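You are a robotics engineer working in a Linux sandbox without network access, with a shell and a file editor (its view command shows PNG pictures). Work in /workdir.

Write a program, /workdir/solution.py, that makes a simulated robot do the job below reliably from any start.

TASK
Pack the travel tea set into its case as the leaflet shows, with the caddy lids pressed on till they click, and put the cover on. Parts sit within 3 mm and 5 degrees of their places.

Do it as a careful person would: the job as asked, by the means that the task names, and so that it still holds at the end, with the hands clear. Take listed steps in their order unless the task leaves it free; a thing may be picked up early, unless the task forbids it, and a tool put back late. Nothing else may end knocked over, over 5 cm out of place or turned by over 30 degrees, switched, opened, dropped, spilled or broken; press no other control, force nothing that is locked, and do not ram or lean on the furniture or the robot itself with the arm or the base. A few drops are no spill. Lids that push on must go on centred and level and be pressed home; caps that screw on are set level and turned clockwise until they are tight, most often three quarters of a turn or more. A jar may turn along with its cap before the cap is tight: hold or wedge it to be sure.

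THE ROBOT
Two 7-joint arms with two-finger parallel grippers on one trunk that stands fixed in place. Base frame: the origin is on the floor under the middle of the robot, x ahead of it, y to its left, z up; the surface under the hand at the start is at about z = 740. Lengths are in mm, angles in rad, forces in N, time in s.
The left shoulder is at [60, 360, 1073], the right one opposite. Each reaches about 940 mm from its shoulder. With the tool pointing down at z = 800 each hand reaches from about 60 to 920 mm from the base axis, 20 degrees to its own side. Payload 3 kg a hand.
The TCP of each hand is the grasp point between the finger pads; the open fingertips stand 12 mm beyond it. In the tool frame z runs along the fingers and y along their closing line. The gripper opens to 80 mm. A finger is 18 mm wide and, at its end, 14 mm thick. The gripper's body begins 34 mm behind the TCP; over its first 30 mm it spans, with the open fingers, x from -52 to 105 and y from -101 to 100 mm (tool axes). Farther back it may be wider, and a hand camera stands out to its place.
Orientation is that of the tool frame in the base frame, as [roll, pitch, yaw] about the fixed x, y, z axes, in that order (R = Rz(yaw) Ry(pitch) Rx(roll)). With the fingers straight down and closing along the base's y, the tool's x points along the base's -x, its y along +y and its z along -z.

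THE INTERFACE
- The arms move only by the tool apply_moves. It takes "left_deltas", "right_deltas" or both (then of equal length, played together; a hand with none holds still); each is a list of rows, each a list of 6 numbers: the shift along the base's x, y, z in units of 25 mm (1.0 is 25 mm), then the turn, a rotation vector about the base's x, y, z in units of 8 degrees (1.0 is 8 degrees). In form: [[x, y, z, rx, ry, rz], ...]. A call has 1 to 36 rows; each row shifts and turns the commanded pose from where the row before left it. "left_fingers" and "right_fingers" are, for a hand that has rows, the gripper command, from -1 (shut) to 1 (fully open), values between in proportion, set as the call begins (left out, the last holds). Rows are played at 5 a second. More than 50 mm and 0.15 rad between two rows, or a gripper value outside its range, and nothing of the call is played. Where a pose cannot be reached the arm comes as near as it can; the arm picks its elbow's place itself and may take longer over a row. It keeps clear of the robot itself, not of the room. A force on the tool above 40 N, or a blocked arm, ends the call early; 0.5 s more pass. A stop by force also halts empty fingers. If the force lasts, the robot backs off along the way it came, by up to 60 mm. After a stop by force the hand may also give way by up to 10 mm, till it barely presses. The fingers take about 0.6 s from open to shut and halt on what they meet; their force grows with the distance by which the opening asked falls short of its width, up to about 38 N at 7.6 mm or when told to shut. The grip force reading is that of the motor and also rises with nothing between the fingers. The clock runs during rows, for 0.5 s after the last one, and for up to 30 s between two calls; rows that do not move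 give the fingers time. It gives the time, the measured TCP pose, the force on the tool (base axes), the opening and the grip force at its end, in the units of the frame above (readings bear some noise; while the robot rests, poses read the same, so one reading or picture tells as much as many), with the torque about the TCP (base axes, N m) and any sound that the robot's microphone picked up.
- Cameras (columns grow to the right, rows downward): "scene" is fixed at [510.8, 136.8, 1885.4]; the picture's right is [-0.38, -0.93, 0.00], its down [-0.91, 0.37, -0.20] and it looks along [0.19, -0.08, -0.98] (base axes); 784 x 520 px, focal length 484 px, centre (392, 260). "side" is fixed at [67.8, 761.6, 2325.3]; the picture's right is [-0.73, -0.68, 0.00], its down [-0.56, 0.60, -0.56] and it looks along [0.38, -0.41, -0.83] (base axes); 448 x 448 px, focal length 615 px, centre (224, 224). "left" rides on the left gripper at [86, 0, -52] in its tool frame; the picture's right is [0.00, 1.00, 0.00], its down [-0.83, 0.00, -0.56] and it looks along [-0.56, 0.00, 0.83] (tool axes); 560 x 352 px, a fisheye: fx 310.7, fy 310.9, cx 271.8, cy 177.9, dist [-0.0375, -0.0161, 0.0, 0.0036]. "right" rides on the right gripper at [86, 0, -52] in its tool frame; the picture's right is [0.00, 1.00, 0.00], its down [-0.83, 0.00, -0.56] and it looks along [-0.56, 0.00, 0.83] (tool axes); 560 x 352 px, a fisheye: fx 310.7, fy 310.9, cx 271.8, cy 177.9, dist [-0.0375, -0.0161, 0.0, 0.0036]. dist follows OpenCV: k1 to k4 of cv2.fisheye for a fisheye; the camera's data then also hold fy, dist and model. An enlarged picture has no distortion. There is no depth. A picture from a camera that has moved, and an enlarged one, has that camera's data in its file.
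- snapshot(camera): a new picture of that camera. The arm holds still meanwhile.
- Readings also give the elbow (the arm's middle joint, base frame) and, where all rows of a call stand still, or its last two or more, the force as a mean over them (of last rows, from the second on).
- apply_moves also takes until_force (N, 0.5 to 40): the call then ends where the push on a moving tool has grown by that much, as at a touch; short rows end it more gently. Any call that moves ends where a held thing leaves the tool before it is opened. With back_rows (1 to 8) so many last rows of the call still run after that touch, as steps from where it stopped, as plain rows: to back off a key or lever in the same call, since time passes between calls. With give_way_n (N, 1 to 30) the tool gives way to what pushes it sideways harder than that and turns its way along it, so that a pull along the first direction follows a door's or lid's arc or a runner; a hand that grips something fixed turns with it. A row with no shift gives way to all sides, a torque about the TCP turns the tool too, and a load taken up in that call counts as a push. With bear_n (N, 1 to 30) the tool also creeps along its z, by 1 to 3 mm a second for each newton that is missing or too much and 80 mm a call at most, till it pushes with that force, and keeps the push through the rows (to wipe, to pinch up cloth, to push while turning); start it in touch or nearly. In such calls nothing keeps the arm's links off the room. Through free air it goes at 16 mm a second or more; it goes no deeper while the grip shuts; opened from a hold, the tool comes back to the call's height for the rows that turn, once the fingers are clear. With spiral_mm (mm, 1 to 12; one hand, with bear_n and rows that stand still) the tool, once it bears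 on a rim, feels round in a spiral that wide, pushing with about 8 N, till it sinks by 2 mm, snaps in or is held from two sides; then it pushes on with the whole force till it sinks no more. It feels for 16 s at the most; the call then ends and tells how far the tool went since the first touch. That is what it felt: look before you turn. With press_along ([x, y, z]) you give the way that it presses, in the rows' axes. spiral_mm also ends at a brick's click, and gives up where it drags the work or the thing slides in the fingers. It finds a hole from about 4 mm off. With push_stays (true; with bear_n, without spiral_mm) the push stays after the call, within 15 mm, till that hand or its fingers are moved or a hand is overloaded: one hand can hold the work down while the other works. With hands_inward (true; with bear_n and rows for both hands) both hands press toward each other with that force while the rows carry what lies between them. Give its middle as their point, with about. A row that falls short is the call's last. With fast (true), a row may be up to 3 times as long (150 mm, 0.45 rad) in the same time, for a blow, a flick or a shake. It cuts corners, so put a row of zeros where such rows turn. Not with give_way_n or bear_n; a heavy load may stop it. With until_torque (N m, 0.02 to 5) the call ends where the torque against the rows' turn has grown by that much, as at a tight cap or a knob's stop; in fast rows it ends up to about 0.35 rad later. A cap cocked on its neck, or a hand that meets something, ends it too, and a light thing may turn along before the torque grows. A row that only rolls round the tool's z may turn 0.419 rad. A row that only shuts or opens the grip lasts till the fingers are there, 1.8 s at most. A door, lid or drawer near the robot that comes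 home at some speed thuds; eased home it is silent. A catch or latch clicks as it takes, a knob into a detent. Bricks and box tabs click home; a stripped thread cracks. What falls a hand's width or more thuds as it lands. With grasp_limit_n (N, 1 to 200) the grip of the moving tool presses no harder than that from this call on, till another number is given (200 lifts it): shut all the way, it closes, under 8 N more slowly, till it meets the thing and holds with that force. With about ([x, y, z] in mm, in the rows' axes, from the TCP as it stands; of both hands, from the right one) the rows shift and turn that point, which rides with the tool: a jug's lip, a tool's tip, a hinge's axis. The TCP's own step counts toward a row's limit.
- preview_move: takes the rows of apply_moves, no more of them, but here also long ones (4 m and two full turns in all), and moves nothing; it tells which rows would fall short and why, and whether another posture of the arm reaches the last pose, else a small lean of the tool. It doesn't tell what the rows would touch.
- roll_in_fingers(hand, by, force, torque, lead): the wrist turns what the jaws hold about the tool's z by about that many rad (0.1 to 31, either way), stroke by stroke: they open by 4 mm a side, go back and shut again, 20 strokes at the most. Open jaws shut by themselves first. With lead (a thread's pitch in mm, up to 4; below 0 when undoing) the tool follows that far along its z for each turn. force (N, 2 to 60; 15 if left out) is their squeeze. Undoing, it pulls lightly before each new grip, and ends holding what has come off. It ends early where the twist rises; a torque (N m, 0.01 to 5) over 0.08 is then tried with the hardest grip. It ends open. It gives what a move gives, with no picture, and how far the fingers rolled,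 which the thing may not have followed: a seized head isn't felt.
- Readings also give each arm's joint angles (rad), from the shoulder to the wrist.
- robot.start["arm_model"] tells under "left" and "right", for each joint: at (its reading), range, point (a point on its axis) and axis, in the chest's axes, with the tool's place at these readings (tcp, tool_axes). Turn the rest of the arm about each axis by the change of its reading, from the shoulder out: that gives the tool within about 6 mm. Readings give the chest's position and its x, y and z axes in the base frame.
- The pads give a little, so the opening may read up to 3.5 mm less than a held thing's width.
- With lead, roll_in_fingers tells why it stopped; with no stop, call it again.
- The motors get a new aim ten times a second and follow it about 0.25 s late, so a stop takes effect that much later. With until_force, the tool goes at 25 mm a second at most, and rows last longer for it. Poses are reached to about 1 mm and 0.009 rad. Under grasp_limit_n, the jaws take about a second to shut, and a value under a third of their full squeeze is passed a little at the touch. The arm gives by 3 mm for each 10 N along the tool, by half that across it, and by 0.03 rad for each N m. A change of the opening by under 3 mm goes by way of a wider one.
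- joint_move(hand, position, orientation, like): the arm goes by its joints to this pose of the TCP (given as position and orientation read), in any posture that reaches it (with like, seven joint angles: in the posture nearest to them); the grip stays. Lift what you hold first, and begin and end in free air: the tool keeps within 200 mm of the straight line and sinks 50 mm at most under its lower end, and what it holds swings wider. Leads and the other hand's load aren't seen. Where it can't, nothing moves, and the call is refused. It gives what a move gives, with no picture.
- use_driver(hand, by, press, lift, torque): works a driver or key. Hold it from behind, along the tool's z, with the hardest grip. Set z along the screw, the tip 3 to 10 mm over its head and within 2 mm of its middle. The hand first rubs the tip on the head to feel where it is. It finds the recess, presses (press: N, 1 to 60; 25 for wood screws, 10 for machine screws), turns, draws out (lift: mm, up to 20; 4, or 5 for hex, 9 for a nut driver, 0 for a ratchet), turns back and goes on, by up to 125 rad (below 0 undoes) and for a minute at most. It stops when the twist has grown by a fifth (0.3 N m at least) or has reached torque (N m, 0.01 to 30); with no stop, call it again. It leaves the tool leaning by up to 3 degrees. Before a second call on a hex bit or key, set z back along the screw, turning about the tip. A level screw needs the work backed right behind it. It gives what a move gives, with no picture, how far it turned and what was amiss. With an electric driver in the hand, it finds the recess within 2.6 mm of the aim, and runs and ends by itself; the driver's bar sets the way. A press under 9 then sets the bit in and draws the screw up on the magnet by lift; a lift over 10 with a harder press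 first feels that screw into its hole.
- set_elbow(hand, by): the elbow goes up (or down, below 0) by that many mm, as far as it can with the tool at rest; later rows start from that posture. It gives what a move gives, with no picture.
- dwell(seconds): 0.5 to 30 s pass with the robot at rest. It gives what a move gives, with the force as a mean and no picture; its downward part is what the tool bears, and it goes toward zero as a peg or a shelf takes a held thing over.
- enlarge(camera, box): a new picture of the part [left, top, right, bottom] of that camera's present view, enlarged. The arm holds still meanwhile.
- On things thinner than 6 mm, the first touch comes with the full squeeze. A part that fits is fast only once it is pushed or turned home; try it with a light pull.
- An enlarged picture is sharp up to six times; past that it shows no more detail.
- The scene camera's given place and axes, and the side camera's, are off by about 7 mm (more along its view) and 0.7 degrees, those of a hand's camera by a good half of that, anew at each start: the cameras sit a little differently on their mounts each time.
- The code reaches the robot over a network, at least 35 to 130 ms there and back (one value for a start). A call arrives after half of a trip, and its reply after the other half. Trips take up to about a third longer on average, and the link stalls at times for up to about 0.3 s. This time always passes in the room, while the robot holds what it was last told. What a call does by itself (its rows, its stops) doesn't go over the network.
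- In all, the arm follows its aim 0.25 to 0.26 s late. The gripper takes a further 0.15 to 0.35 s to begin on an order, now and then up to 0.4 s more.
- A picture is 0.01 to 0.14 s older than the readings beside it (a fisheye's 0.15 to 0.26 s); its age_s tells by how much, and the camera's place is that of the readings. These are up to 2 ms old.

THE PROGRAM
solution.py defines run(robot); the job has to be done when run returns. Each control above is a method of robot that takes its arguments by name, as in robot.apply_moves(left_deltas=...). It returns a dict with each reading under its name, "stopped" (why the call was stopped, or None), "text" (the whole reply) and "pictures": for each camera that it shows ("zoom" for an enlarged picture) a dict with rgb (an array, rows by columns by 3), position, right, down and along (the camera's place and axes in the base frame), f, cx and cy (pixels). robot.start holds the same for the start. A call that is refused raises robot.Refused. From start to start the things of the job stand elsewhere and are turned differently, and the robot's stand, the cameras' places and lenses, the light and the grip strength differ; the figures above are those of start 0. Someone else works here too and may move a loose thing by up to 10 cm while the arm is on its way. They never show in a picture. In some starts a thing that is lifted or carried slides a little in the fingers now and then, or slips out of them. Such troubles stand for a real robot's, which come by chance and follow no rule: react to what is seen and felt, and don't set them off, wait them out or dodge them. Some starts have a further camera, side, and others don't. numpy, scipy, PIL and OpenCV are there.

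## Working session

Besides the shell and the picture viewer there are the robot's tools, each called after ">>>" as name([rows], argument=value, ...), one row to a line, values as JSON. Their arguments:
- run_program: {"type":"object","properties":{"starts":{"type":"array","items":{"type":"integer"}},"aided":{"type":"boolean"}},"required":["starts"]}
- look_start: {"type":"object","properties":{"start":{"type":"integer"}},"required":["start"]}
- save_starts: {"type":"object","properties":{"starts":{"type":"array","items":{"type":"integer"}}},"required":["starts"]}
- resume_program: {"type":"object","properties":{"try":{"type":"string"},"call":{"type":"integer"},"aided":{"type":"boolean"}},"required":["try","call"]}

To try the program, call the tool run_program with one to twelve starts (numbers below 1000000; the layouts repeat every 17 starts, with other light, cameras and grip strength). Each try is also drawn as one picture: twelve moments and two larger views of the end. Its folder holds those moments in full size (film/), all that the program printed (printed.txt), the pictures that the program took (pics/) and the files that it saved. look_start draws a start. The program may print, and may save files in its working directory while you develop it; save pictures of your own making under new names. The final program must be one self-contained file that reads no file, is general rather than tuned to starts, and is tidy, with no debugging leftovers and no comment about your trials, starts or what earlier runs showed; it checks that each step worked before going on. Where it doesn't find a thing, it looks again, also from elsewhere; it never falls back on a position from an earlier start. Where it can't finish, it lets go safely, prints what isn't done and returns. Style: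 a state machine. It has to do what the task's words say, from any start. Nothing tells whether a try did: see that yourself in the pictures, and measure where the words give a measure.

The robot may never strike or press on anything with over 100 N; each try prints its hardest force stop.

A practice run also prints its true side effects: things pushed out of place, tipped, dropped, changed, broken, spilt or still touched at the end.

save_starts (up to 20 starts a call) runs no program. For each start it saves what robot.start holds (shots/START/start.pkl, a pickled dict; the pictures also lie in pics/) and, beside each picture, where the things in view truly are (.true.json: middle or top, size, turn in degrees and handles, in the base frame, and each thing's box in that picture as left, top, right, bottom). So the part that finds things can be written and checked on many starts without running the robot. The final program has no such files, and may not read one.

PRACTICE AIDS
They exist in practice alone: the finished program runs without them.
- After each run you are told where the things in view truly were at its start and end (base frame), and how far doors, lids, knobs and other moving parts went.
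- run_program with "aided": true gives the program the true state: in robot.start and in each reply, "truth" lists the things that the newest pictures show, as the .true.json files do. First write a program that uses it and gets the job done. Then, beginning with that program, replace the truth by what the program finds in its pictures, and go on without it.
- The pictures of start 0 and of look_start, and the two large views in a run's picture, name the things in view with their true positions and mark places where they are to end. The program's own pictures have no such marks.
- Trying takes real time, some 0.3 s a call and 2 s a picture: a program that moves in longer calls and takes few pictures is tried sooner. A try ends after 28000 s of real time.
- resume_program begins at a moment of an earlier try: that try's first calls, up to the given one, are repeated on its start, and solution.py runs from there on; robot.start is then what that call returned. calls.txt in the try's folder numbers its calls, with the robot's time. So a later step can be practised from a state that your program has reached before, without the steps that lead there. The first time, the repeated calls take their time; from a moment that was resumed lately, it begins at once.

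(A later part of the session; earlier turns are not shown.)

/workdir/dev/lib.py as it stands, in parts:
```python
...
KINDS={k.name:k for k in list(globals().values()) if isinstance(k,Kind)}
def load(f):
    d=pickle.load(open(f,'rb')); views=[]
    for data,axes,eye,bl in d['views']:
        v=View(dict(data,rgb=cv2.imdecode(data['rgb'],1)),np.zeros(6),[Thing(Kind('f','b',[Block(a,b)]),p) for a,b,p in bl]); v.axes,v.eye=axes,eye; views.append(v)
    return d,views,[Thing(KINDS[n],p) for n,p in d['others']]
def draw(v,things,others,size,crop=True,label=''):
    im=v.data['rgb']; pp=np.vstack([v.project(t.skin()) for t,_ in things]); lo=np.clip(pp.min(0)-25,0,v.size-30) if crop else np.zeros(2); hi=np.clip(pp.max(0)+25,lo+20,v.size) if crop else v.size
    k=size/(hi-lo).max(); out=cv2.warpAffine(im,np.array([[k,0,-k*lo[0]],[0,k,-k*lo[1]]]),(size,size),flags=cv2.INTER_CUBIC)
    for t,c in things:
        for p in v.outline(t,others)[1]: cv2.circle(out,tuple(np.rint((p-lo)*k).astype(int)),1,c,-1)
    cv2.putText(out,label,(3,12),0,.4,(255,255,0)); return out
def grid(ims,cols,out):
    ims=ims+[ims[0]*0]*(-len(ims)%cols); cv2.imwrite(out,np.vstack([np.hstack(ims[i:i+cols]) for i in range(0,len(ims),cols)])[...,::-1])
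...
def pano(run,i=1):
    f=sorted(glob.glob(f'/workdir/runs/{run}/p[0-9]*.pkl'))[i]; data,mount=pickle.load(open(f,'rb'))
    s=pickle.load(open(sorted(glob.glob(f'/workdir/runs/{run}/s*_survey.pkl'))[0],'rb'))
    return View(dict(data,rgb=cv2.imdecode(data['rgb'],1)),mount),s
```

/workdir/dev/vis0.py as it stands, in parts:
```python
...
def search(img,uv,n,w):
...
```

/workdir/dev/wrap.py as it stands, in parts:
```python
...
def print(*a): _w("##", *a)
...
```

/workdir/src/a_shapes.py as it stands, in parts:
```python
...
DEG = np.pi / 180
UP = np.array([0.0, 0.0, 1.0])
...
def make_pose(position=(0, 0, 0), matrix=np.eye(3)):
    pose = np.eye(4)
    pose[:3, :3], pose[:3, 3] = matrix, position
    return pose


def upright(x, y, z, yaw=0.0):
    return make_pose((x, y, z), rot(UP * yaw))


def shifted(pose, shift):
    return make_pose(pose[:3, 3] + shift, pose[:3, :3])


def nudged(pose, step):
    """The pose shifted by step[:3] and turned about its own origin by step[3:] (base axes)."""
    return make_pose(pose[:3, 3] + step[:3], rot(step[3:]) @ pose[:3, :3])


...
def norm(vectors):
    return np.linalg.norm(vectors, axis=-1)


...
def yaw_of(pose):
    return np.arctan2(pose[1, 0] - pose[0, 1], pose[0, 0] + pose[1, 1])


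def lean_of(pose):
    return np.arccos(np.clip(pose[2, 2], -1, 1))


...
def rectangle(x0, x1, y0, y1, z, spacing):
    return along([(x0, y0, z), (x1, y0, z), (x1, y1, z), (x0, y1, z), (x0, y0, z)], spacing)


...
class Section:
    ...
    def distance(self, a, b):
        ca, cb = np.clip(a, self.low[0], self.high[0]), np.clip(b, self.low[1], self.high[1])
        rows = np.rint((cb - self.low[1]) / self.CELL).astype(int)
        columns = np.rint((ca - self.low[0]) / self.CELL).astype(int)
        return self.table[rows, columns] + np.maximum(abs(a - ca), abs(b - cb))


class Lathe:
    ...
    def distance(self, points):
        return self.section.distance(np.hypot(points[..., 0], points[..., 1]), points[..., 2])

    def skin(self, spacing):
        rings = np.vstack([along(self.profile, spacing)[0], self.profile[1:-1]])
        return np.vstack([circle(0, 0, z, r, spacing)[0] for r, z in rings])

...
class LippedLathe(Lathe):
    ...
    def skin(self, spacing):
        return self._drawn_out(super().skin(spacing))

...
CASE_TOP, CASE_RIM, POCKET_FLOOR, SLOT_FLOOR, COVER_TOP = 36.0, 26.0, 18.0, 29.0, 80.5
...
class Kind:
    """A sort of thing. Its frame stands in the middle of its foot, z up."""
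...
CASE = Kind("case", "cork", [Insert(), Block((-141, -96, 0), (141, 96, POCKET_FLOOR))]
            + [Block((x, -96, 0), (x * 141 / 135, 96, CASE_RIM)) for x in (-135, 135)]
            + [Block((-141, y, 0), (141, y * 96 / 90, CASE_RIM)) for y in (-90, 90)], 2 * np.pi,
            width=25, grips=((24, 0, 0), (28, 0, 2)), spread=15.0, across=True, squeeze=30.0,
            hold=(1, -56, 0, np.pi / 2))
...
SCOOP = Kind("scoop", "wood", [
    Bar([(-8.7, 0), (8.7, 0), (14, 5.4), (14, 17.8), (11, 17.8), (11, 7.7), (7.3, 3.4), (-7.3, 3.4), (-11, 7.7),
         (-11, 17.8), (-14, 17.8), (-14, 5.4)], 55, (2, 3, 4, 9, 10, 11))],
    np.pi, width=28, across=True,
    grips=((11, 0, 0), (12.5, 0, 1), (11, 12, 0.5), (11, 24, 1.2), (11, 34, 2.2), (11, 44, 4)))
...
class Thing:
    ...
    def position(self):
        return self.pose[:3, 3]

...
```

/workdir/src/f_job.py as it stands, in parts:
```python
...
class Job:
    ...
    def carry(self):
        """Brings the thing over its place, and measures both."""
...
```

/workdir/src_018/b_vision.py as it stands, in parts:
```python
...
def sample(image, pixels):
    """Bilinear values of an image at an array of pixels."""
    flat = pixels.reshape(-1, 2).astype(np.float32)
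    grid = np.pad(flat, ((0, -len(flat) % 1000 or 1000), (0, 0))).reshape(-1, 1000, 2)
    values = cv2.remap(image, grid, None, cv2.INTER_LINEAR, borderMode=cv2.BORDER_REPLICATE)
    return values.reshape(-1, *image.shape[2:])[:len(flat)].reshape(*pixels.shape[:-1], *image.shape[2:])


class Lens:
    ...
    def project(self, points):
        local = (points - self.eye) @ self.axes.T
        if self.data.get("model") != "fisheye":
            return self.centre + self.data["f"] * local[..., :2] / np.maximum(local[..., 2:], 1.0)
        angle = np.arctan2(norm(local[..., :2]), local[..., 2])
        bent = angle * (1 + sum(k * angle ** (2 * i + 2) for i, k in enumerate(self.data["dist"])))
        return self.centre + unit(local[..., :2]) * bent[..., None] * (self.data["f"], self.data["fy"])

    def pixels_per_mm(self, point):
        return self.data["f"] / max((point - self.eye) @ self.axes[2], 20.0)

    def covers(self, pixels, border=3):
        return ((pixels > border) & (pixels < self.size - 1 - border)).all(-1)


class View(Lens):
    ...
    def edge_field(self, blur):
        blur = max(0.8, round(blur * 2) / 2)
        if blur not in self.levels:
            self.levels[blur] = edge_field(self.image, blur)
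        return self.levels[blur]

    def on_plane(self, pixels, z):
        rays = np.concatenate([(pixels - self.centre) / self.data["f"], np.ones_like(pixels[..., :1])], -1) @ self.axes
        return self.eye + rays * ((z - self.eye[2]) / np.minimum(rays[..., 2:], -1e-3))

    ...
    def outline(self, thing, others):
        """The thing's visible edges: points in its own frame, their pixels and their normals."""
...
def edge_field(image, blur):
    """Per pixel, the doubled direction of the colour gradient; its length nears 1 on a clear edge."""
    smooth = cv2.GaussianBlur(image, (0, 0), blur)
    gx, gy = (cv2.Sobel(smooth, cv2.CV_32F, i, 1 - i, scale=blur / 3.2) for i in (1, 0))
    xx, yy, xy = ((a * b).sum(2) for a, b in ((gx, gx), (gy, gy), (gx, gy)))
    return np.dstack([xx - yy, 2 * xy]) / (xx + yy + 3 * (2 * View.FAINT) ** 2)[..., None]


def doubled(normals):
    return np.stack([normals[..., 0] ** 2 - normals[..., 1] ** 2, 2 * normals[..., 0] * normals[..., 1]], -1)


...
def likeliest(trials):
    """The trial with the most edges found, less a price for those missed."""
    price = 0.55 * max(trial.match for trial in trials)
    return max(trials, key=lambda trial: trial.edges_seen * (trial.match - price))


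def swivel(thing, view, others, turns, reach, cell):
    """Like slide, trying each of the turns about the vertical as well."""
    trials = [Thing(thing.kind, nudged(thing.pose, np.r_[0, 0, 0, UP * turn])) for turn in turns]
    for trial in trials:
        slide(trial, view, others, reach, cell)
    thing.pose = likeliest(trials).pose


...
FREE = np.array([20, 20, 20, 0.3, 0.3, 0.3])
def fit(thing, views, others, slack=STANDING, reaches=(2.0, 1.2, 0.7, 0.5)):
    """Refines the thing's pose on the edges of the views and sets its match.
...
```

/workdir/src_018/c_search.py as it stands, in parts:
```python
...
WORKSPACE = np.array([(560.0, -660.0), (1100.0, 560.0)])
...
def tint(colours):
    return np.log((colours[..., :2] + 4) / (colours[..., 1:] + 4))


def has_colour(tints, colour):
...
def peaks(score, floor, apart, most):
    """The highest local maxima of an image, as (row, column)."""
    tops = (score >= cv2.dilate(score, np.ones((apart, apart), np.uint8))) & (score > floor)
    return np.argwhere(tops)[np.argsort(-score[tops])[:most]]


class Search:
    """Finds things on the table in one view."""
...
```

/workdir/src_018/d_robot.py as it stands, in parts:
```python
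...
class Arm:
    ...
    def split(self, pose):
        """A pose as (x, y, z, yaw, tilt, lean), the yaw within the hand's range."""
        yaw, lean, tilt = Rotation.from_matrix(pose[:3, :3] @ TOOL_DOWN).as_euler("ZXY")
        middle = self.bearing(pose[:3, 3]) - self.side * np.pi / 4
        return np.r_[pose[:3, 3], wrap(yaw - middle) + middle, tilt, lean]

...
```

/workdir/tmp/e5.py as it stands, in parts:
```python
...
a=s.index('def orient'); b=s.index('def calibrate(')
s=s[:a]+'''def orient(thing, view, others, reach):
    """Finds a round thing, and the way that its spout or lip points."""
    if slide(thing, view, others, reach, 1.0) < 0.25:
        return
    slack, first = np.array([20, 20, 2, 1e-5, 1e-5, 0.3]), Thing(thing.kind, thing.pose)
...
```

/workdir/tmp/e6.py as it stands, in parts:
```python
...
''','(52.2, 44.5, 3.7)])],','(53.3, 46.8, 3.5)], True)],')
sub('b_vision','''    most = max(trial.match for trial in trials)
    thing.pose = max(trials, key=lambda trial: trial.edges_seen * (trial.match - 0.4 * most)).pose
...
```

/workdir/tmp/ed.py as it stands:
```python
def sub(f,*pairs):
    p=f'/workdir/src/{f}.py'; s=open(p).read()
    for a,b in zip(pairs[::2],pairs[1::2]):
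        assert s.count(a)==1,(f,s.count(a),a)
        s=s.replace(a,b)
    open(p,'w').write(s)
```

View /workdir/tmp/v.png

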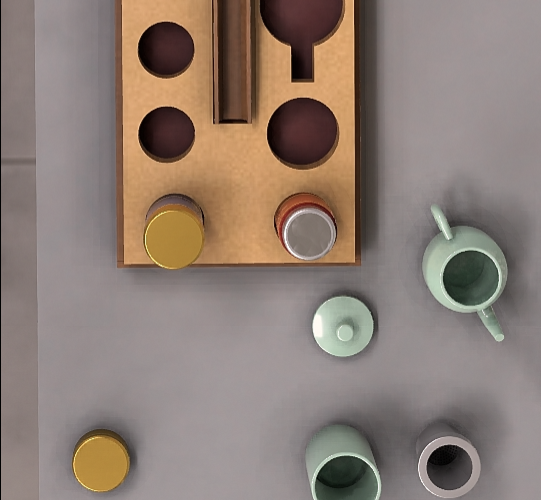

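```bash
cd /workdir && python - <<'E'
import glob,re,numpy as np
n=0
for f in sorted(glob.glob('runs/01[2-9]*/log.txt')+glob.glob('runs/020*/log.txt')):
    L=open(f).read().split('\n')
    for i,l in enumerate(L):
        m=re.search(r'(f\d+_carry_\w+) c\w+ ok=(\w+) m([\d.]+).*moved\[(.*?)\] \[(.*?)\]',l)
        if m and 'case' not in m[1] and not re.search('carry_',L[i-1]):
            n+=1; d=np.array(m[4].split(),float); r=np.array(m[5].split(),float)
            if m[2]=='False' or np.linalg.norm(d)>2.2 or np.linalg.norm(r)>3: print(f[5:-8],m[1],m[2],m[3],d,r)
print(n)
E
grep -h "left the tool" runs/01[2-8]*/log.txt | grep -E "^  c" | grep -v "until_force\|grasp_limit" | cut -c1-130
```

```text
014_start3 f002_carry_cover True 0.61 [-4.4 -4.1  2.9] [0.5 0.3 0.1]
014_start3 f004_carry_cover True 0.56 [-3.1 -1.3  1.3] [-0.2  0.4  0.3]
014_start3 f008_carry_cover True 0.49 [-2.7 -1.2  0.4] [-0.2  0.9 -0.1]
014_start4 f002_carry_cover True 0.75 [ 1.  -5.4  0.3] [0.5 0.2 0.5]
014_start4 f004_carry_cover True 0.76 [ 3.   3.4 -1. ] [ 1.5 -0.7  0.8]
014_start4 f010_carry_cover True 0.75 [-2.6  0.7  1.7] [1.  0.2 0.5]
014_start4 f012_carry_cover True 0.69 [-2.3 -0.2  0.6] [0.1 0.7 0.1]
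017_start19 f069_carry_teapot_lid True 0.98 [ 0.2  0.  -5.8] [0.2 0.1 0. ]
017_start20 f065_carry_pitcher True 0.70 [-0.3 -0.8 -0. ] [ 0.  -0.  -4.1]
017_start21 f081_carry_infuser True 0.62 [ 2.2  0.3 -0. ] [-0. -0. -0.]
017_start22 f013_carry_cup True 0.82 [-1.3 -0.5 -1.9] [ 0.3 -0.5  0. ]
017_start23 f079_carry_infuser True 0.72 [2.1 0.8 0. ] [-0.  0.  0.]
017_start26 f018_carry_cup True 0.91 [ 0.5 -1.8 -1.3] [ 0.7 -0.7  0. ]
017_start26 f100_carry_cover True 0.74 [2.1 0.5 0.7] [-0.1 -0.3  0.3]
018_start22 f029_carry_cup True 0.75 [ 1.1  0.4 -1.9] [ 1.2 -0.2  0. ]
018_start24 f018_carry_cup True 0.81 [-0.9 -1.1 -2. ] [0.5 0.  0. ]
018_start25 f018_carry_cup True 0.86 [ 0.1 -1.7 -1.6] [0.9 0.  0. ]
018_start25 f063_carry_pitcher True 0.66 [ 0.6  0.3 -0. ] [-0.   0.  -4.3]
018_start28 f077_carry_infuser True 0.77 [ 3.5  2.1 -0.1] [ 0.4  1.9 -0. ]
018_start30 f022_carry_cup True 0.83 [-0.2 -0.6 -2.2] [ 0.7 -0.3  0. ]
018_start30 f067_carry_pitcher True 0.86 [-0.2 -0.1 -0. ] [ 0.  -0.  -4.7]
018_start30 f089_carry_teapot_lid True 0.94 [ 1.6  2.9 -0.2] [ 4.  -2.7  0. ]
018_start31 f065_carry_pitcher True 0.86 [ 0.5 -0.3  0. ] [ 0.   0.  -5.5]
018_start33 f065_carry_pitcher True 0.66 [-0.2 -1.2 -0. ] [ 0.  -0.  -4.1]
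020_start1 f014_carry_blue_caddy True 0.47 [4.4 0.5 2.1] [ 1.7 -2.3 -0. ]
020_start1 f016_carry_blue_caddy False 0.47 [0. 0. 0.] [0. 0. 0.]
343
  c274 t514.3 r n5 d[ 0.  0. 60.] -> [ 944.2 -303.9  813.7] ytl[178.2  38.4   0.2] F[-1.   0.1  0.9] w0.0 g20.6  STOP row 3 (right
  c295 t574.4 r n5 d[ 0.  0. 60.] -> [ 945.5 -303.3  817.7] ytl[178.1  38.    0.3] F[-0.3  0.   1.6] w0.3 g20.4  STOP row 3 (right
  c44 t115.1 r n24 d[ 59.5 438.3  50. ] -> [765.1 -21.7 813.1] ytl[92.  -0.2  0. ] F[-0.1  0.1 -0.5] w0.0 g23.7  STOP row 24 (righ
  c131 t277.0 l n21 d[ -11.8 -345.5   60.3] -> [741.7 270.5 849. ] ytl[-27.    0.    0.1] F[ 0.5 -1.  -0.4] w33.0 g0.0  STOP row 7
  c213 t429.4 r n11 d[101.6 103.1  50.1] -> [ 815.3 -183.7  833.4] ytl[40.8 -7.7  0.3] F[ 0.   1.  -0.4] w20.1 g0.0  STOP row 10 (
```

```bash
cd /workdir && cat > tmp/e3.py <<'E'
from ed import sub
sub('b_vision',
'''    """Like slide, trying each of the turns about the vertical as well."""
    trials = [Thing(thing.kind, nudged(thing.pose, np.r_[0, 0, 0, UP * turn])) for turn in turns]''',
'''    """Like slide, trying each of the turns about the thing's axis as well."""
    trials = [Thing(thing.kind, thing.pose @ upright(0, 0, 0, turn)) for turn in turns]''',
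'''    def on_plane(self, pixels, z):''','''    def painted(self, pixels, radius):
        """A mask of the picture that is set within the radius of the pixels."""
        mask = np.ones(self.image.shape[:2], np.uint8)
        mask[tuple(np.rint(pixels[self.covers(pixels, 0)]).astype(int).T[::-1])] = 0
        return cv2.distanceTransform(mask, cv2.DIST_L2, 3) <= radius

    def on_plane(self, pixels, z):''')
open('/workdir/src/c_search.py','a').write('''

# ---------------------------------------------------------------- things that have fallen

def postures(kind):
    """Rotations that sample the ways in which a thing may lie, but for a round one's turn about its axis."""
    if kind is SCOOP:
        angles = [(yaw, pitch, roll) for yaw in range(0, 180, 9) for pitch in (0, -15, 15)
                  for roll in (0, -30, 30, -90, 90, 180)]
    else:
        angles = [(yaw, lean, 0) for lean in range(0, 181, 15)
                  for yaw in np.linspace(0, 360, max(1, round(22 * np.sin(lean * DEG))), endpoint=False)]
    return Rotation.from_euler("ZYX", angles, degrees=True).as_matrix()


def strange_sites(kind, search, first_view, known):
    """Points over the table at which edges of the kind's colour show that were not there at first."""
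    view = search.view
    scale = view.pixels_per_mm(known[0].position)
    strange = has_colour(tint(view.smooth) - search.grey, kind.colour) * norm(view.edge_field(1.0))
    strange *= cv2.GaussianBlur(norm(view.smooth - first_view.smooth), (0, 0), 2 * scale) > 12
    for thing in known:
        if thing.kind is CASE:
            rims = np.vstack([rectangle(-141, 141, -96, 96, z, 2.0)[0] for z in (0, CASE_RIM)])
            strange[view.painted(view.project(carry(thing.pose, rims)), 4 * scale)] = 0
        elif kind.colour in (thing.kind.colour, "steel"):
            strange[view.painted(view.project(carry(thing.pose, thing.kind.fine_skin)), 2.5 * scale)] = 0
    score = cv2.GaussianBlur(strange.astype(np.float32), (0, 0), 0.55 * kind.radius * scale)
    return view.on_plane(peaks(score, 0.008, int(60 * scale), 3)[:, ::-1].astype(float), search.table + 40)


def rough_poses(kind, site, views, known):
    """The poses near the first view's ray through the site that agree best with edges not yet accounted for."""
    ray = (site - views[0].eye) / (site - views[0].eye)[2]
    shifts = np.mgrid[-18:19:3, -18:19:3, -33:55:3].reshape(3, -1).T @ np.array([(1, 0, 0), (0, 1, 0), ray])
    fields, found = [], []
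    for view in views:
        scale = view.pixels_per_mm(site)
        explained = np.vstack([view.outline(thing, known)[1] for thing in known])
        fields.append(view.edge_field(1.6 * scale) * ~view.painted(explained, 2.6 * scale)[..., None])
    for axes in postures(kind):
        thing, score = Thing(kind, make_pose(site - axes[:, 2] * kind.height / 2, axes)), 0.0
        for view, field in zip(views, fields):
            _, pixels, normals = view.outline(thing, [])
            every = slice(0, None, len(pixels) // 70 + 1)
            growth = norm(site - view.eye) / norm(site + shifts - view.eye)
            moved = view.project(site + shifts)[:, None] + growth[:, None, None] * (pixels - view.project(site))[every]
            score = score + (sample(field, moved) * doubled(normals[every])).sum((1, 2)) / len(moved[0] + 1e-9)
        score[thing.skin()[:, 2].min() + shifts[:, 2] < known[0].position[2] - 6] = 0
        found.append((score.max(), shifted(thing.pose, shifts[score.argmax()])))
    return [pose for _, pose in sorted(found, key=lambda pair: -pair[0])]
''')
E
cd tmp && python e3.py && cd .. && cat > dev/t6.py <<'E'
exec(open('/workdir/dev/lib.py').read())
fs=sys.argv[1:] or sorted(glob.glob('/workdir/runs/020*/d*.pkl'))
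for f in fs:
    d,views,others=load(f); run=f.split('/')[-2]; first,_=pano(run,1); kind=KINDS[d['kind']]; c=np.array(d['truth']['centre'],float)
    if first.image.shape!=views[0].image.shape: first,_=pano(run,2)
    t0=time.time(); S=Search(views[0],d['table']); sites=strange_sites(kind,S,first,others)
    cc=views[0].on_plane(views[0].project(c[None]),d['table']+40)[0]
    print(f[-32:],d['truth']['tilt'],'extra',len(d['extra']),[(s-cc)[:2].round().tolist() for s in sites],f'{time.time()-t0:.1f}s',flush=True)
E
python dev/t6.py
```

```text
r/runs/020_start1/d056_scoop.pkl 4 extra 0 [[-0.0, 6.0]] 1.0s
/runs/020_start30/d059_scoop.pkl 4 extra 0 [[-1.0, 4.0]] 0.8s
ir/runs/020_start30/d084_cup.pkl 19 extra 1 [[-12.0, 6.0]] 0.6s
s/020_start30/d109_red_caddy.pkl 90 extra 2 [[-6.0, -4.0], [-62.0, 245.0]] 0.4s
dir/runs/020_start4/d080_cup.pkl 0 extra 0 [[12.0, -12.0]] 0.7s
dir/runs/020_start4/d109_cup.pkl 67 extra 1 [[0.0, 14.0]] 0.6s
dir/runs/020_start4/d139_cup.pkl 67 extra 2 [[0.0, 14.0], [53.0, 119.0]] 0.5s
ns/020_start4/d205_red_caddy.pkl 0 extra 3 [[-9.0, 3.0], [-115.0, 196.0], [-127.0, 145.0]] 0.4s
uns/020_start4/d353_strainer.pkl 22 extra 4 [[-414.0, -398.0], [7.0, -3.0], [-351.0, -460.0]] 0.6s
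runs/020_start4/d379_infuser.pkl 180 extra 5 [[-17.0, 189.0], [-426.0, -200.0], [-10.0, 20.0]] 0.5s
dir/runs/020_start6/d141_cup.pkl 12 extra 0 [[-2.0, 9.0], [51.0, -46.0]] 1.1s
dir/runs/020_start6/d171_cup.pkl 66 extra 1 [[15.0, 10.0], [92.0, 1.0]] 0.7s
dir/runs/020_start7/d140_cup.pkl 18 extra 0 [[-14.0, -3.0]] 0.8s
runs/020_start7/d395_infuser.pkl 81 extra 1 [[-8.0, -0.0], [-258.0, 464.0], [-37.0, 361.0]] 1.2s
r/runs/020_start8/d078_scoop.pkl 0 extra 0 [[1.0, 1.0]] 1.1s
s/020_start8/d106_blue_caddy.pkl 90 extra 1 [[-7.0, -0.0]] 1.0s
```

```bash
cd /workdir && python - <<'E'
p='src/c_search.py'; s=open(p).read()
s=s[:s.index('def strange_sites')]+'''def strange_sites(kind, search, first_view, known):
    """Points over the table at which edges of the kind's colour show that were not there at first."""
    view = search.view
    scale = view.pixels_per_mm(known[0].position)
    strange = has_colour(tint(view.smooth) - search.grey, kind.colour) * norm(view.edge_field(1.0))
    strange *= cv2.GaussianBlur(norm(view.smooth - first_view.smooth), (0, 0), 2 * scale) > 12
    for thing in known:
        if thing.kind is CASE:
            rims = np.vstack([rectangle(-141, 141, -96, 96, z, 2.0)[0] for z in (0, CASE_RIM)])
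            strange[view.painted(view.project(carry(thing.pose, rims)), 4 * scale)] = 0
        elif kind.colour in (thing.kind.colour, "steel"):
            strange[view.painted(view.project(carry(thing.pose, thing.kind.fine_skin)), 2.5 * scale)] = 0
    score = cv2.GaussianBlur(strange.astype(np.float32), (0, 0), 0.55 * kind.radius * scale)
    sites = view.on_plane(peaks(score, 0.008, int(60 * scale), 9)[:, ::-1].astype(float), search.table + 40)
    return [site for site in sites if (WORKSPACE[0] < site[:2]).all() and (site[:2] < WORKSPACE[1]).all()][:3]


def rough_poses(kind, site, views, known, table):
    """For each posture, the place near the first view's ray through the site that agrees best with the edges that
    the known things do not account for. The best poses come first."""
    ray = (site - views[0].eye) / (site - views[0].eye)[2]
    steps = np.mgrid[-24:25:4, -24:25:4, -32:57:4].reshape(3, -1).T
    places, sights, found = site + steps @ np.array([(1, 0, 0), (0, 1, 0), ray]), [], []
    for view in views:
        scale = view.pixels_per_mm(site)
        explained = view.painted(np.vstack([view.outline(thing, known)[1] for thing in known]), 2.6 * scale)
        image = cv2.GaussianBlur(view.edge_field(0.6 * scale) * ~explained[..., None], (0, 0), 1.6 * scale)
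        growth = norm(site - view.eye) / norm(places - view.eye)
        sights.append((view, image, view.project(places)[:, None], growth[:, None, None]))
    for axes in postures(kind):
        thing, score = Thing(kind, make_pose(site - axes[:, 2] * kind.height / 2, axes)), 0.0
        for view, image, middles, growth in sights:
            _, pixels, normals = (column[::3] for column in view.outline(thing, []))
            agreement = np.einsum("ijk,jk", sample(image, middles + growth * (pixels - view.project(site))),
                                  doubled(normals))
            score = score + agreement / np.sqrt(len(pixels) + 1)
        score[places[:, 2] - site[2] + thing.skin()[:, 2].min() < table - 6] = 0
        found.append((score.max(), shifted(thing.pose, places[score.argmax()] - site)))
    return [pose for _, pose in sorted(found, key=lambda pair: -pair[0])]


def find_fallen(kind, site, views, known, table):
    """A thing of the kind that lies in any way near the site, or None."""
    body = Kind(kind.name, kind.colour, kind.solids[:1], kind.period if kind is SCOOP else 0.0)
    poses = rough_poses(body, site, views, known, table)
    flip = make_pose(UP * kind.height, np.diag([1.0, -1.0, -1.0]))
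    trials = [Thing(body, pose) for pose in poses[:8] + [pose @ flip for pose in poses[:2]]]
    for trial in trials:
        fit(trial, views, known, FREE, (5, 4, 3, 2, 1.2, 0.7, 0.5))
    trials = [trial for trial in trials if all(other.distance(trial.skin()).min() > -4 for other in known)]
    if not trials:
        return None
    thing = Thing(kind, likeliest(trials).pose)
    if kind.period == 2 * np.pi:
        turned = [Thing(kind, thing.pose @ upright(0, 0, 0, turn)) for turn in np.arange(0, 360, 10) * DEG]
        for trial in turned:
            fit(trial, views, known, FREE, (2.5, 0.7))
        thing = likeliest(turned)
    return thing if fit(thing, views, known, FREE) > 0.5 else None
'''
open(p,'w').write(s)
E
cat > dev/t6.py <<'E'
exec(open('/workdir/dev/lib.py').read())
fs=sorted(glob.glob('/workdir/runs/020*/d*.pkl'))[int(sys.argv[1])::2]; ims=[]
for f in fs:
    d,views,others=load(f); run=f.split('/')[-2]; first,_=pano(run,1); kind=KINDS[d['kind']]; c=np.array(d['truth']['centre'],float)
    if first.image.shape!=views[0].image.shape: first,_=pano(run,2)
    t0=time.time(); S=Search(views[0],d['table']); sites=strange_sites(kind,S,first,others)
    cc=views[0].on_plane(views[0].project(c[None]),d['table']+40)[0]
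    site=min(sites,key=lambda s:norm(s-cc)); t=find_fallen(kind,site,views,others,d['table'])
    print(f[-26:],d['truth']['tilt'],len(views),t and (t.middle-c,round(lean_of(t.pose)/DEG),round(t.match,2)),f'{time.time()-t0:.1f}s',flush=True)
    if t: ims+=[draw(v,[(t,(255,0,0))],others,190,label=f[-20:]) for v in (views[0],views[-1])]
grid(ims,8,f'/workdir/tmp/v{sys.argv[1]}.png')
E
python dev/t6.py 0 > tmp/a.txt 2>&1 & python dev/t6.py 1 > tmp/b.txt 2>&1; wait; cat tmp/a.txt tmp/b.txt
```

```text
/020_start1/d056_scoop.pkl 4 4 None 12.8s
s/020_start30/d084_cup.pkl 19 4 (array([-0.01, -0.12,  0.79]), 18, 0.72) 9.0s
ns/020_start4/d080_cup.pkl 0 4 (array([ 0.58, -0.42,  0.31]), 0, 0.68) 10.4s
ns/020_start4/d139_cup.pkl 67 4 (array([-3.94, 42.64, 27.88]), 179, 0.66) 11.6s
0_start4/d353_strainer.pkl 22 4 (array([-0.  ,  0.52, -0.32]), 22, 0.81) 18.7s
ns/020_start6/d141_cup.pkl 12 4 (array([ 0.42, -0.19,  0.47]), 12, 0.87) 12.0s
ns/020_start7/d140_cup.pkl 18 4 (array([ 0.21, -0.67,  0.93]), 18, 0.76) 10.4s
/020_start8/d078_scoop.pkl 0 4 None 15.3s
020_start30/d059_scoop.pkl 4 4 None 13.1s
start30/d109_red_caddy.pkl 90 4 (array([-0.13,  0.15, -0.2 ]), 91, 0.77) 11.0s
ns/020_start4/d109_cup.pkl 67 4 (array([-3.94, 42.56, 27.82]), 178, 0.71) 10.8s
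_start4/d205_red_caddy.pkl 0 4 None 12.7s
20_start4/d379_infuser.pkl 180 4 None 15.7s
ns/020_start6/d171_cup.pkl 66 4 (array([-0.46, -0.18,  0.8 ]), 66, 0.83) 12.2s
20_start7/d395_infuser.pkl 81 4 (array([ 0.01, -0.11,  0.63]), 82, 0.6) 14.9s
start8/d106_blue_caddy.pkl 90 4 (array([-0.45, -0.45, -0.34]), 88, 0.61) 13.1s
```

```bash
cd /workdir && cat > dev/t7.py <<'E'
exec(open('/workdir/dev/lib.py').read())
ims=[]
for f in sys.argv[1:]:
    d,views,others=load(f); run=f.split('/')[-2]; first,_=pano(run,1); kind=KINDS[d['kind']]; c=np.array(d['truth']['centre'],float)
    if first.image.shape!=views[0].image.shape: first,_=pano(run,2)
    S=Search(views[0],d['table']); sites=strange_sites(kind,S,first,others)
    cc=views[0].on_plane(views[0].project(c[None]),d['table']+40)[0]; site=min(sites,key=lambda s:norm(s-cc))
    body = Kind(kind.name, kind.colour, kind.solids[:1], kind.period if kind is SCOOP else 0.0)
    poses=rough_poses(body,site,views,others,d['table']); print(f,d['truth']['tilt'])
    for p in poses[:6]:
        t=Thing(body,p); a=(t.middle-c,round(lean_of(p)/DEG)); fit(t, views, others, FREE, (5, 4, 3, 2, 1.2, 0.7, 0.5))
        print('  ',a,t.middle-c,round(lean_of(t.pose)/DEG),round(t.match,2),t.edges_seen,round(min(o.distance(t.skin()).min() for o in others),1))
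    t=Thing(body,poses[0]); ims+=[draw(v,[(t,(255,0,0))],others,260,label=f[-20:]) for v in views]
grid(ims,4,'tmp/v.png')
E
python dev/t7.py runs/020_start1/d056_scoop.pkl runs/020_start4/d205_red_caddy.pkl runs/020_start4/d379_infuser.pkl
```

```text
runs/020_start1/d056_scoop.pkl 4
   (array([ 7.75, -9.85,  2.24]), 45) [  4.66 -10.58  -0.46] 46 0.23 555 -8.9
   (array([  8.18, -15.37,  -9.76]), 30) [  5.93 -17.96 -14.18] 39 0.24 487 -9.0
   (array([ 3.46, -4.83, 10.24]), 150) [ 3.73 -7.96  8.  ] 155 0.3 462 -6.4
   (array([ 8.18,  0.63, -9.76]), 30) [  7.64   2.55 -12.1 ] 32 0.24 494 -9.0
   (array([-0.4 ,  2.66,  6.24]), 45) [-2.9   3.77  5.  ] 47 0.25 581 -9.0
   (array([  6.31, -12.77,  42.24]), 75) [  5.21 -11.26  42.48] 76 0.19 672 -5.4
runs/020_start4/d205_red_caddy.pkl 0
   (array([ 6.35, -1.1 ,  1.26]), 15) [ 4.04  1.47 -1.19] 11 0.47 437 -6.9
   (array([ 2.35, -5.1 ,  1.26]), 15) [ 1.43 -4.25  0.93] 16 0.44 439 -7.8
   (array([ 3.73,  6.13, -2.74]), 15) [ 5.54  5.53 -1.34] 19 0.42 436 -8.6
   (array([14.35,  2.9 ,  1.26]), 30) [12.66  4.26 -0.97] 30 0.39 469 -9.0
   (array([ 8.98, -8.33,  5.26]), 30) [ 8.24 -6.4   7.89] 23 0.28 530 -7.4
   (array([ 8.98, -4.33,  5.26]), 30) [ 9.17 -3.66  2.42] 32 0.47 479 -8.4
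runs/020_start4/d379_infuser.pkl 180
   (array([ 2.13, -0.25, -0.74]), 180) [ 0.26 -0.16  0.39] 179 0.48 662 100.9
   (array([0.78, 1.09, 3.26]), 165) [ 0.26 -0.16  0.42] 179 0.49 669 100.9
   (array([0.78, 1.09, 3.26]), 165) [0.32 0.2  1.28] 177 0.45 670 100.3
   (array([ 0.78, -2.91,  3.26]), 165) [ 0.92 -1.54  1.72] 172 0.38 666 104.2
   (array([0.78, 1.09, 3.26]), 165) [ 0.29 -0.2   0.35] 179 0.48 671 101.0
   (array([-3.22,  1.09,  3.26]), 165) [ 0.26 -0.14  0.38] 179 0.48 665 100.9
```

View /workdir/tmp/v.png

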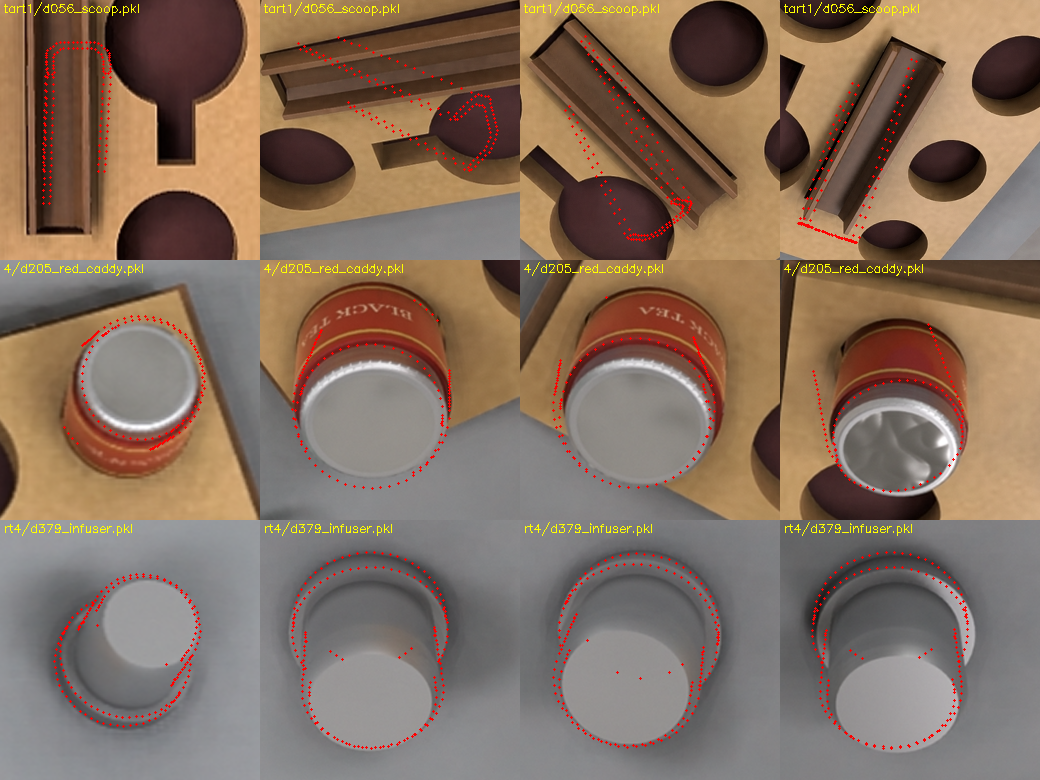

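```bash
cd /workdir && python - <<'E'
p='src/c_search.py'; s=open(p).read()
s=s[:s.index('def rough_poses')]+'''def rough_poses(kind, site, views, known, table):
    """For each posture, the place near the first view's ray through the site that agrees best with the edges of the
    kind's colour that known things do not account for. The best poses come first."""
    ray = (site - views[0].eye) / (site - views[0].eye)[2]
    steps = np.mgrid[-24:25:4, -24:25:4, -32:57:4].reshape(3, -1).T
    places, sights, found = site + steps @ np.array([(1, 0, 0), (0, 1, 0), ray]), [], []
    for view in views:
        scale = view.pixels_per_mm(site)
        coloured = has_colour(tint(view.smooth) - Search(view, table).grey, kind.colour)
        counted = view.painted(np.argwhere(coloured)[:, ::-1], 1.5 * scale)
        for thing in known:
            if thing.kind.colour == kind.colour and norm(thing.middle - site) < 200:
                counted &= ~view.painted(view.outline(thing, known)[1], 2.6 * scale)
        image = cv2.GaussianBlur(view.edge_field(0.6 * scale) * counted[..., None], (0, 0), 1.6 * scale)
        growth = norm(site - view.eye) / norm(places - view.eye)
        sights.append((view, image, view.project(places)[:, None], growth[:, None, None]))
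    for axes in postures(kind):
        thing, score = Thing(kind, make_pose(site - axes[:, 2] * kind.height / 2, axes)), 0.0
        for view, image, middles, growth in sights:
            _, pixels, normals = (column[::3] for column in view.outline(thing, []))
            edges = sample(image, middles + growth * (pixels - view.project(site)))
            score = score + np.einsum("ijk,jk", edges, doubled(normals)) / np.sqrt(len(pixels) + 1)
        score[places[:, 2] - site[2] + thing.skin()[:, 2].min() < table - 6] = 0
        found.append((score.max(), shifted(thing.pose, places[score.argmax()] - site)))
    return [pose for _, pose in sorted(found, key=lambda pair: -pair[0])]


def rests(thing, others, table):
    """Whether the thing touches the table or another thing, without sinking in."""
    skin = thing.skin()
    return abs(min(skin[:, 2].min() - table, *(other.distance(skin).min() for other in others))) < 3.5


def find_fallen(kind, site, views, known, table, places):
    """A thing of the kind that lies in any way near the site, or stands in one of the places; else None."""
    body = Kind(kind.name, kind.colour, kind.solids[:1], kind.period if kind is SCOOP else 0.0)
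    poses = rough_poses(body, site, views, known, table)
    flip = make_pose(UP * kind.height, np.diag([1.0, -1.0, -1.0]))
    trials = [Thing(body, pose) for pose in poses[:10] + [pose @ flip for pose in poses[:2]] + places]
    for trial in trials:
        fit(trial, views, known, FREE, (5, 4, 3, 2, 1.2, 0.7, 0.5))
    trials = [trial for trial in trials if rests(trial, known, table)]
    if not trials:
        return None
    thing = Thing(kind, likeliest(trials).pose)
    if kind.period == 2 * np.pi:
        turned = [Thing(kind, thing.pose @ upright(0, 0, 0, turn)) for turn in np.arange(0, 360, 10) * DEG]
        for trial in turned:
            fit(trial, views, known, FREE, (2.5, 0.7))
        thing = likeliest(turned)
    return thing if fit(thing, views, known, FREE) > 0.42 else None
'''
open(p,'w').write(s)
E
sed -i "s/t=find_fallen(kind,site,views,others,d\['table'\])/pl=[others[0].pose@upright(*s.place) for s in leaflet_slots()]; others+=[Thing(CUP,upright(691.4,57.8,776))]*('d109_cup' in f or 'd139' in f); t=find_fallen(kind,site,views,others,d['table'],[p for p in pl if norm(p[:2,3]-site[:2])<50])/" dev/t6.py
python dev/t6.py 0 > tmp/a.txt 2>&1 & python dev/t6.py 1 > tmp/b.txt 2>&1; wait; cat tmp/a.txt tmp/b.txt
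```

```text
/020_start1/d056_scoop.pkl 4 4 (array([-0.99, -0.35, -1.43]), 8, 0.59) 12.8s
s/020_start30/d084_cup.pkl 19 4 (array([-0.01, -0.12,  0.79]), 18, 0.72) 8.4s
ns/020_start4/d080_cup.pkl 0 4 (array([ 0.58, -0.4 ,  0.32]), 0, 0.69) 10.0s
ns/020_start4/d139_cup.pkl 67 4 (array([-0.2 ,  0.18,  0.37]), 67, 0.82) 10.0s
0_start4/d353_strainer.pkl 22 4 (array([-0.01,  0.47, -0.33]), 22, 0.81) 15.1s
ns/020_start6/d141_cup.pkl 12 4 (array([ 0.42, -0.19,  0.47]), 12, 0.87) 9.5s
ns/020_start7/d140_cup.pkl 18 4 (array([ 0.21, -0.67,  0.93]), 18, 0.76) 9.5s
/020_start8/d078_scoop.pkl 0 4 (array([ 0.3 , -0.66, -0.41]), 0, 0.82) 13.5s
020_start30/d059_scoop.pkl 4 4 (array([-1.74, 10.88, -0.28]), 3, 0.5) 14.0s
start30/d109_red_caddy.pkl 90 4 (array([-0.14,  0.15, -0.19]), 91, 0.76) 9.3s
ns/020_start4/d109_cup.pkl 67 4 (array([-0.16,  0.15,  0.17]), 67, 0.88) 10.4s
_start4/d205_red_caddy.pkl 0 4 (array([-0.28,  0.59,  0.2 ]), 0, 0.69) 11.1s
20_start4/d379_infuser.pkl 180 4 (array([ 0.29, -0.2 ,  0.3 ]), 179, 0.49) 11.7s
ns/020_start6/d171_cup.pkl 66 4 (array([-0.46, -0.18,  0.8 ]), 66, 0.83) 9.1s
20_start7/d395_infuser.pkl 81 4 (array([ 0.01, -0.11,  0.63]), 82, 0.6) 12.7s
start8/d106_blue_caddy.pkl 90 4 (array([-0.45, -0.45, -0.34]), 88, 0.61) 10.8s
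```

```bash
cd /workdir && python - <<'E'
import glob,re,collections,numpy as np
m=collections.defaultdict(list); a=collections.defaultdict(list)
for f in sorted(glob.glob('runs/01[89]*/log.txt')+glob.glob('runs/020*/log.txt')):
    t=open(f).read()
    for k,v in re.findall(r'(?:^  |; )([a-z ]+) \[[^\]]*\] -?\d+ m([\d.]+)',t,re.M): m[k].append(float(v))
    for s,k,v in re.findall(r'f\d+_(approach|carry|verify|inspect)_(\w+) c\w+ ok=True m([\d.]+)',t): a[k,s].append(float(v))
for k,v in m.items(): print(k,len(v),np.percentile(v,[0,5,50]).round(2))
for k,v in sorted(a.items()): print(k,len(v),np.percentile(v,[0,5,50]).round(2),end='; ')
E
grep -B12 "approach: the scoop" runs/018_start30/log.txt | grep -E "f0|plan|cover \[" | cut -c1-260
```

```text
cover 74 [0.67 0.69 0.84]
teapot 82 [0.82 0.84 0.91]
pitcher 44 [0.64 0.65 0.83]
strainer 82 [0.75 0.76 0.83]
scoop 33 [0.52 0.53 0.8 ]
infuser 82 [0.67 0.68 0.81]
cup 212 [0.67 0.72 0.79]
red caddy 46 [0.6  0.62 0.7 ]
blue caddy 46 [0.58 0.64 0.7 ]
teapot lid 82 [0.65 0.69 0.79]
caddy lid 95 [0.47 0.51 0.62]
('blue_caddy', 'approach') 21 [0.65 0.74 0.79]; ('blue_caddy', 'carry') 30 [0.47 0.6  0.82]; ('blue_caddy', 'verify') 15 [0.81 0.81 0.84]; ('caddy_lid', 'approach') 28 [0.73 0.79 0.88]; ('caddy_lid', 'carry') 27 [0.73 0.77 0.87]; ('caddy_lid', 'inspect') 4 [0.77 0.77 0.8 ]; ('caddy_lid', 'verify') 27 [0.47 0.62 0.75]; ('case', 'carry') 173 [0.58 0.76 0.91]; ('case', 'inspect') 2 [0.86 0.86 0.89]; ('case', 'verify') 170 [0.48 0.73 0.9 ]; ('cover', 'approach') 2 [0.75 0.76 0.82]; ('cover', 'carry') 2 [0.82 0.82 0.84]; ('cover', 'verify') 2 [0.77 0.77 0.78]; ('cup', 'approach') 82 [0.53 0.61 0.78]; ('cup', 'carry') 105 [0.56 0.63 0.74]; ('cup', 'inspect') 6 [0.63 0.66 0.76]; ('cup', 'verify') 71 [0.52 0.64 0.78]; ('infuser',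 'approach') 9 [0.53 0.59 0.77]; ('infuser', 'carry') 8 [0.73 0.74 0.8 ]; ('infuser', 'verify') 7 [0.51 0.6  0.84]; ('pitcher', 'approach') 17 [0.59 0.68 0.86]; ('pitcher', 'carry') 17 [0.46 0.56 0.73]; ('pitcher', 'verify') 14 [0.75 0.76 0.84]; ('red_caddy', 'approach') 20 [0.77 0.78 0.82]; ('red_caddy', 'carry') 27 [0.63 0.64 0.81]; ('red_caddy', 'verify') 14 [0.74 0.75 0.84]; ('scoop', 'approach') 19 [0.43 0.64 0.8 ]; ('scoop', 'carry') 14 [0.6  0.62 0.7 ]; ('scoop', 'inspect') 2 [0.7  0.71 0.76]; ('scoop', 'verify') 14 [0.6  0.61 0.68]; ('strainer', 'approach') 5 [0.77 0.77 0.83]; ('strainer', 'carry') 3 [0.84 0.84 0.87]; ('strainer', 'inspect') 2 [0.88 0.88 0.9 ]; ('strainer', 'verify') 3 [0.68 0.7  0.85]; ('teapot', 'approach') 42 [0.4  0.64 0.81]; ('teapot', 'carry') 11 [0.62 0.63 0.75]; ('teapot', 'verify') 13 [0.79 0.8  0.86]; ('teapot_lid', 'approach') 7 [0.85 0.85 0.9 ]; ('teapot_lid', 'carry') 7 [0.79 0.8  0.88]; ('teapot_lid', 'inspect') 2 [0.71 0.71 0.72]; ('teapot_lid', 'verify') 7 [0.74 0.77 0.87];   f001_survey_case cNone ok=True m1.00 at[723.2 -62.6 740.3] yaw-81.95 lean0.0 moved[0. 0. 0.] [ 0. -0.  0.] free[0. 0. 0.] [ 0.  -0.1  0. ] m1.00>1.00
  teapot [ 911.3 -251.6  740.3] -83 m0.93; cover [924.5 249.7 740.3] 90 m0.74; strainer [ 809.2 -470.1  740.3] -0 m0.87; pitcher [ 802.4 -358.6  740.3] -73 m0.85; infuser [ 936.3 -427.8  740.3] -0 m0.78; blue caddy [ 725.8 -351.3  740.3] 0 m0.71; teapot lid [ 
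  plan right scoop at[ 709.  -470.5  740.3] to[714.  -33.6 769.3] cost0.5 LIFT grasp[ 0.  0. 23.] open42.0 cpu0.4
  f002_approach_scoop c34 ok=False m0.52 at[ 709.  -470.5  740.3] yaw18.28 lean0.0 moved[0. 0. 0.] [0. 0. 0.]
  f003_survey_case cNone ok=True m1.00 at[723.2 -62.6 740.3] yaw-81.95 lean0.0 moved[ 0. -0.  0.] [ 0. -0.  0.] free[0. 0. 0.] [ 0.  -0.1  0. ] m1.00>1.00
  teapot [ 911.3 -251.6  740.3] -83 m0.93; cover [924.5 249.7 740.3] 90 m0.74; strainer [ 809.2 -470.1  740.3] -0 m0.86; pitcher [ 802.4 -358.6  740.3] -73 m0.85; infuser [ 936.3 -427.8  740.3] -0 m0.78; blue caddy [ 725.8 -351.3  740.3] 0 m0.70; teapot lid [ 
  plan right scoop at[ 709.  -470.5  740.3] to[714.  -33.6 769.3] cost0.5 LIFT grasp[ 0.  0. 23.] open42.0 cpu0.3
  f004_approach_scoop c42 ok=False m0.54 at[ 709.  -470.5  740.3] yaw18.32 lean0.0 moved[0. 0. 0.] [0. 0. 0.]
```

```bash
cd /workdir && python - <<'E'
exec(open('dev/lib.py').read())
ims=[]
for f in sorted(glob.glob('runs/018_start30/f00[246]_approach_scoop.pkl')):
    d,views,others=load(f); t=Thing(SCOOP,d['after']); ims.append(draw(views[0],[(t,(255,0,0))],others,420,label=f[-24:]))
    for r in (1,2):
        u=Thing(SCOOP,upright(709,-472,740.3,20*DEG)); print(fit(u,views,others),u.position,yaw_of(u.pose)/DEG); break
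v,s=pano('018_start30',1); ims.append(draw(v,[(Thing(SCOOP,upright(709,-470.5,740.3,18.3*DEG)),(255,0,0))],[],420))
u=Thing(SCOOP,upright(709,-472,740.3,20*DEG)); print(fit(u,[v],[]),u.position,yaw_of(u.pose)/DEG)
grid(ims,4,'tmp/v.png')
E
```

```text
0.7898511290550232 [ 708.63 -472.16  740.3 ] 20.11064075746121
0.8389388918876648 [ 708.74 -472.05  740.3 ] 20.10153648993628
0.8527076244354248 [ 708.76 -472.08  740.3 ] 20.118199894705633
0.9389462471008301 [ 708.98 -471.73  740.3 ] 20.228298989192773
```

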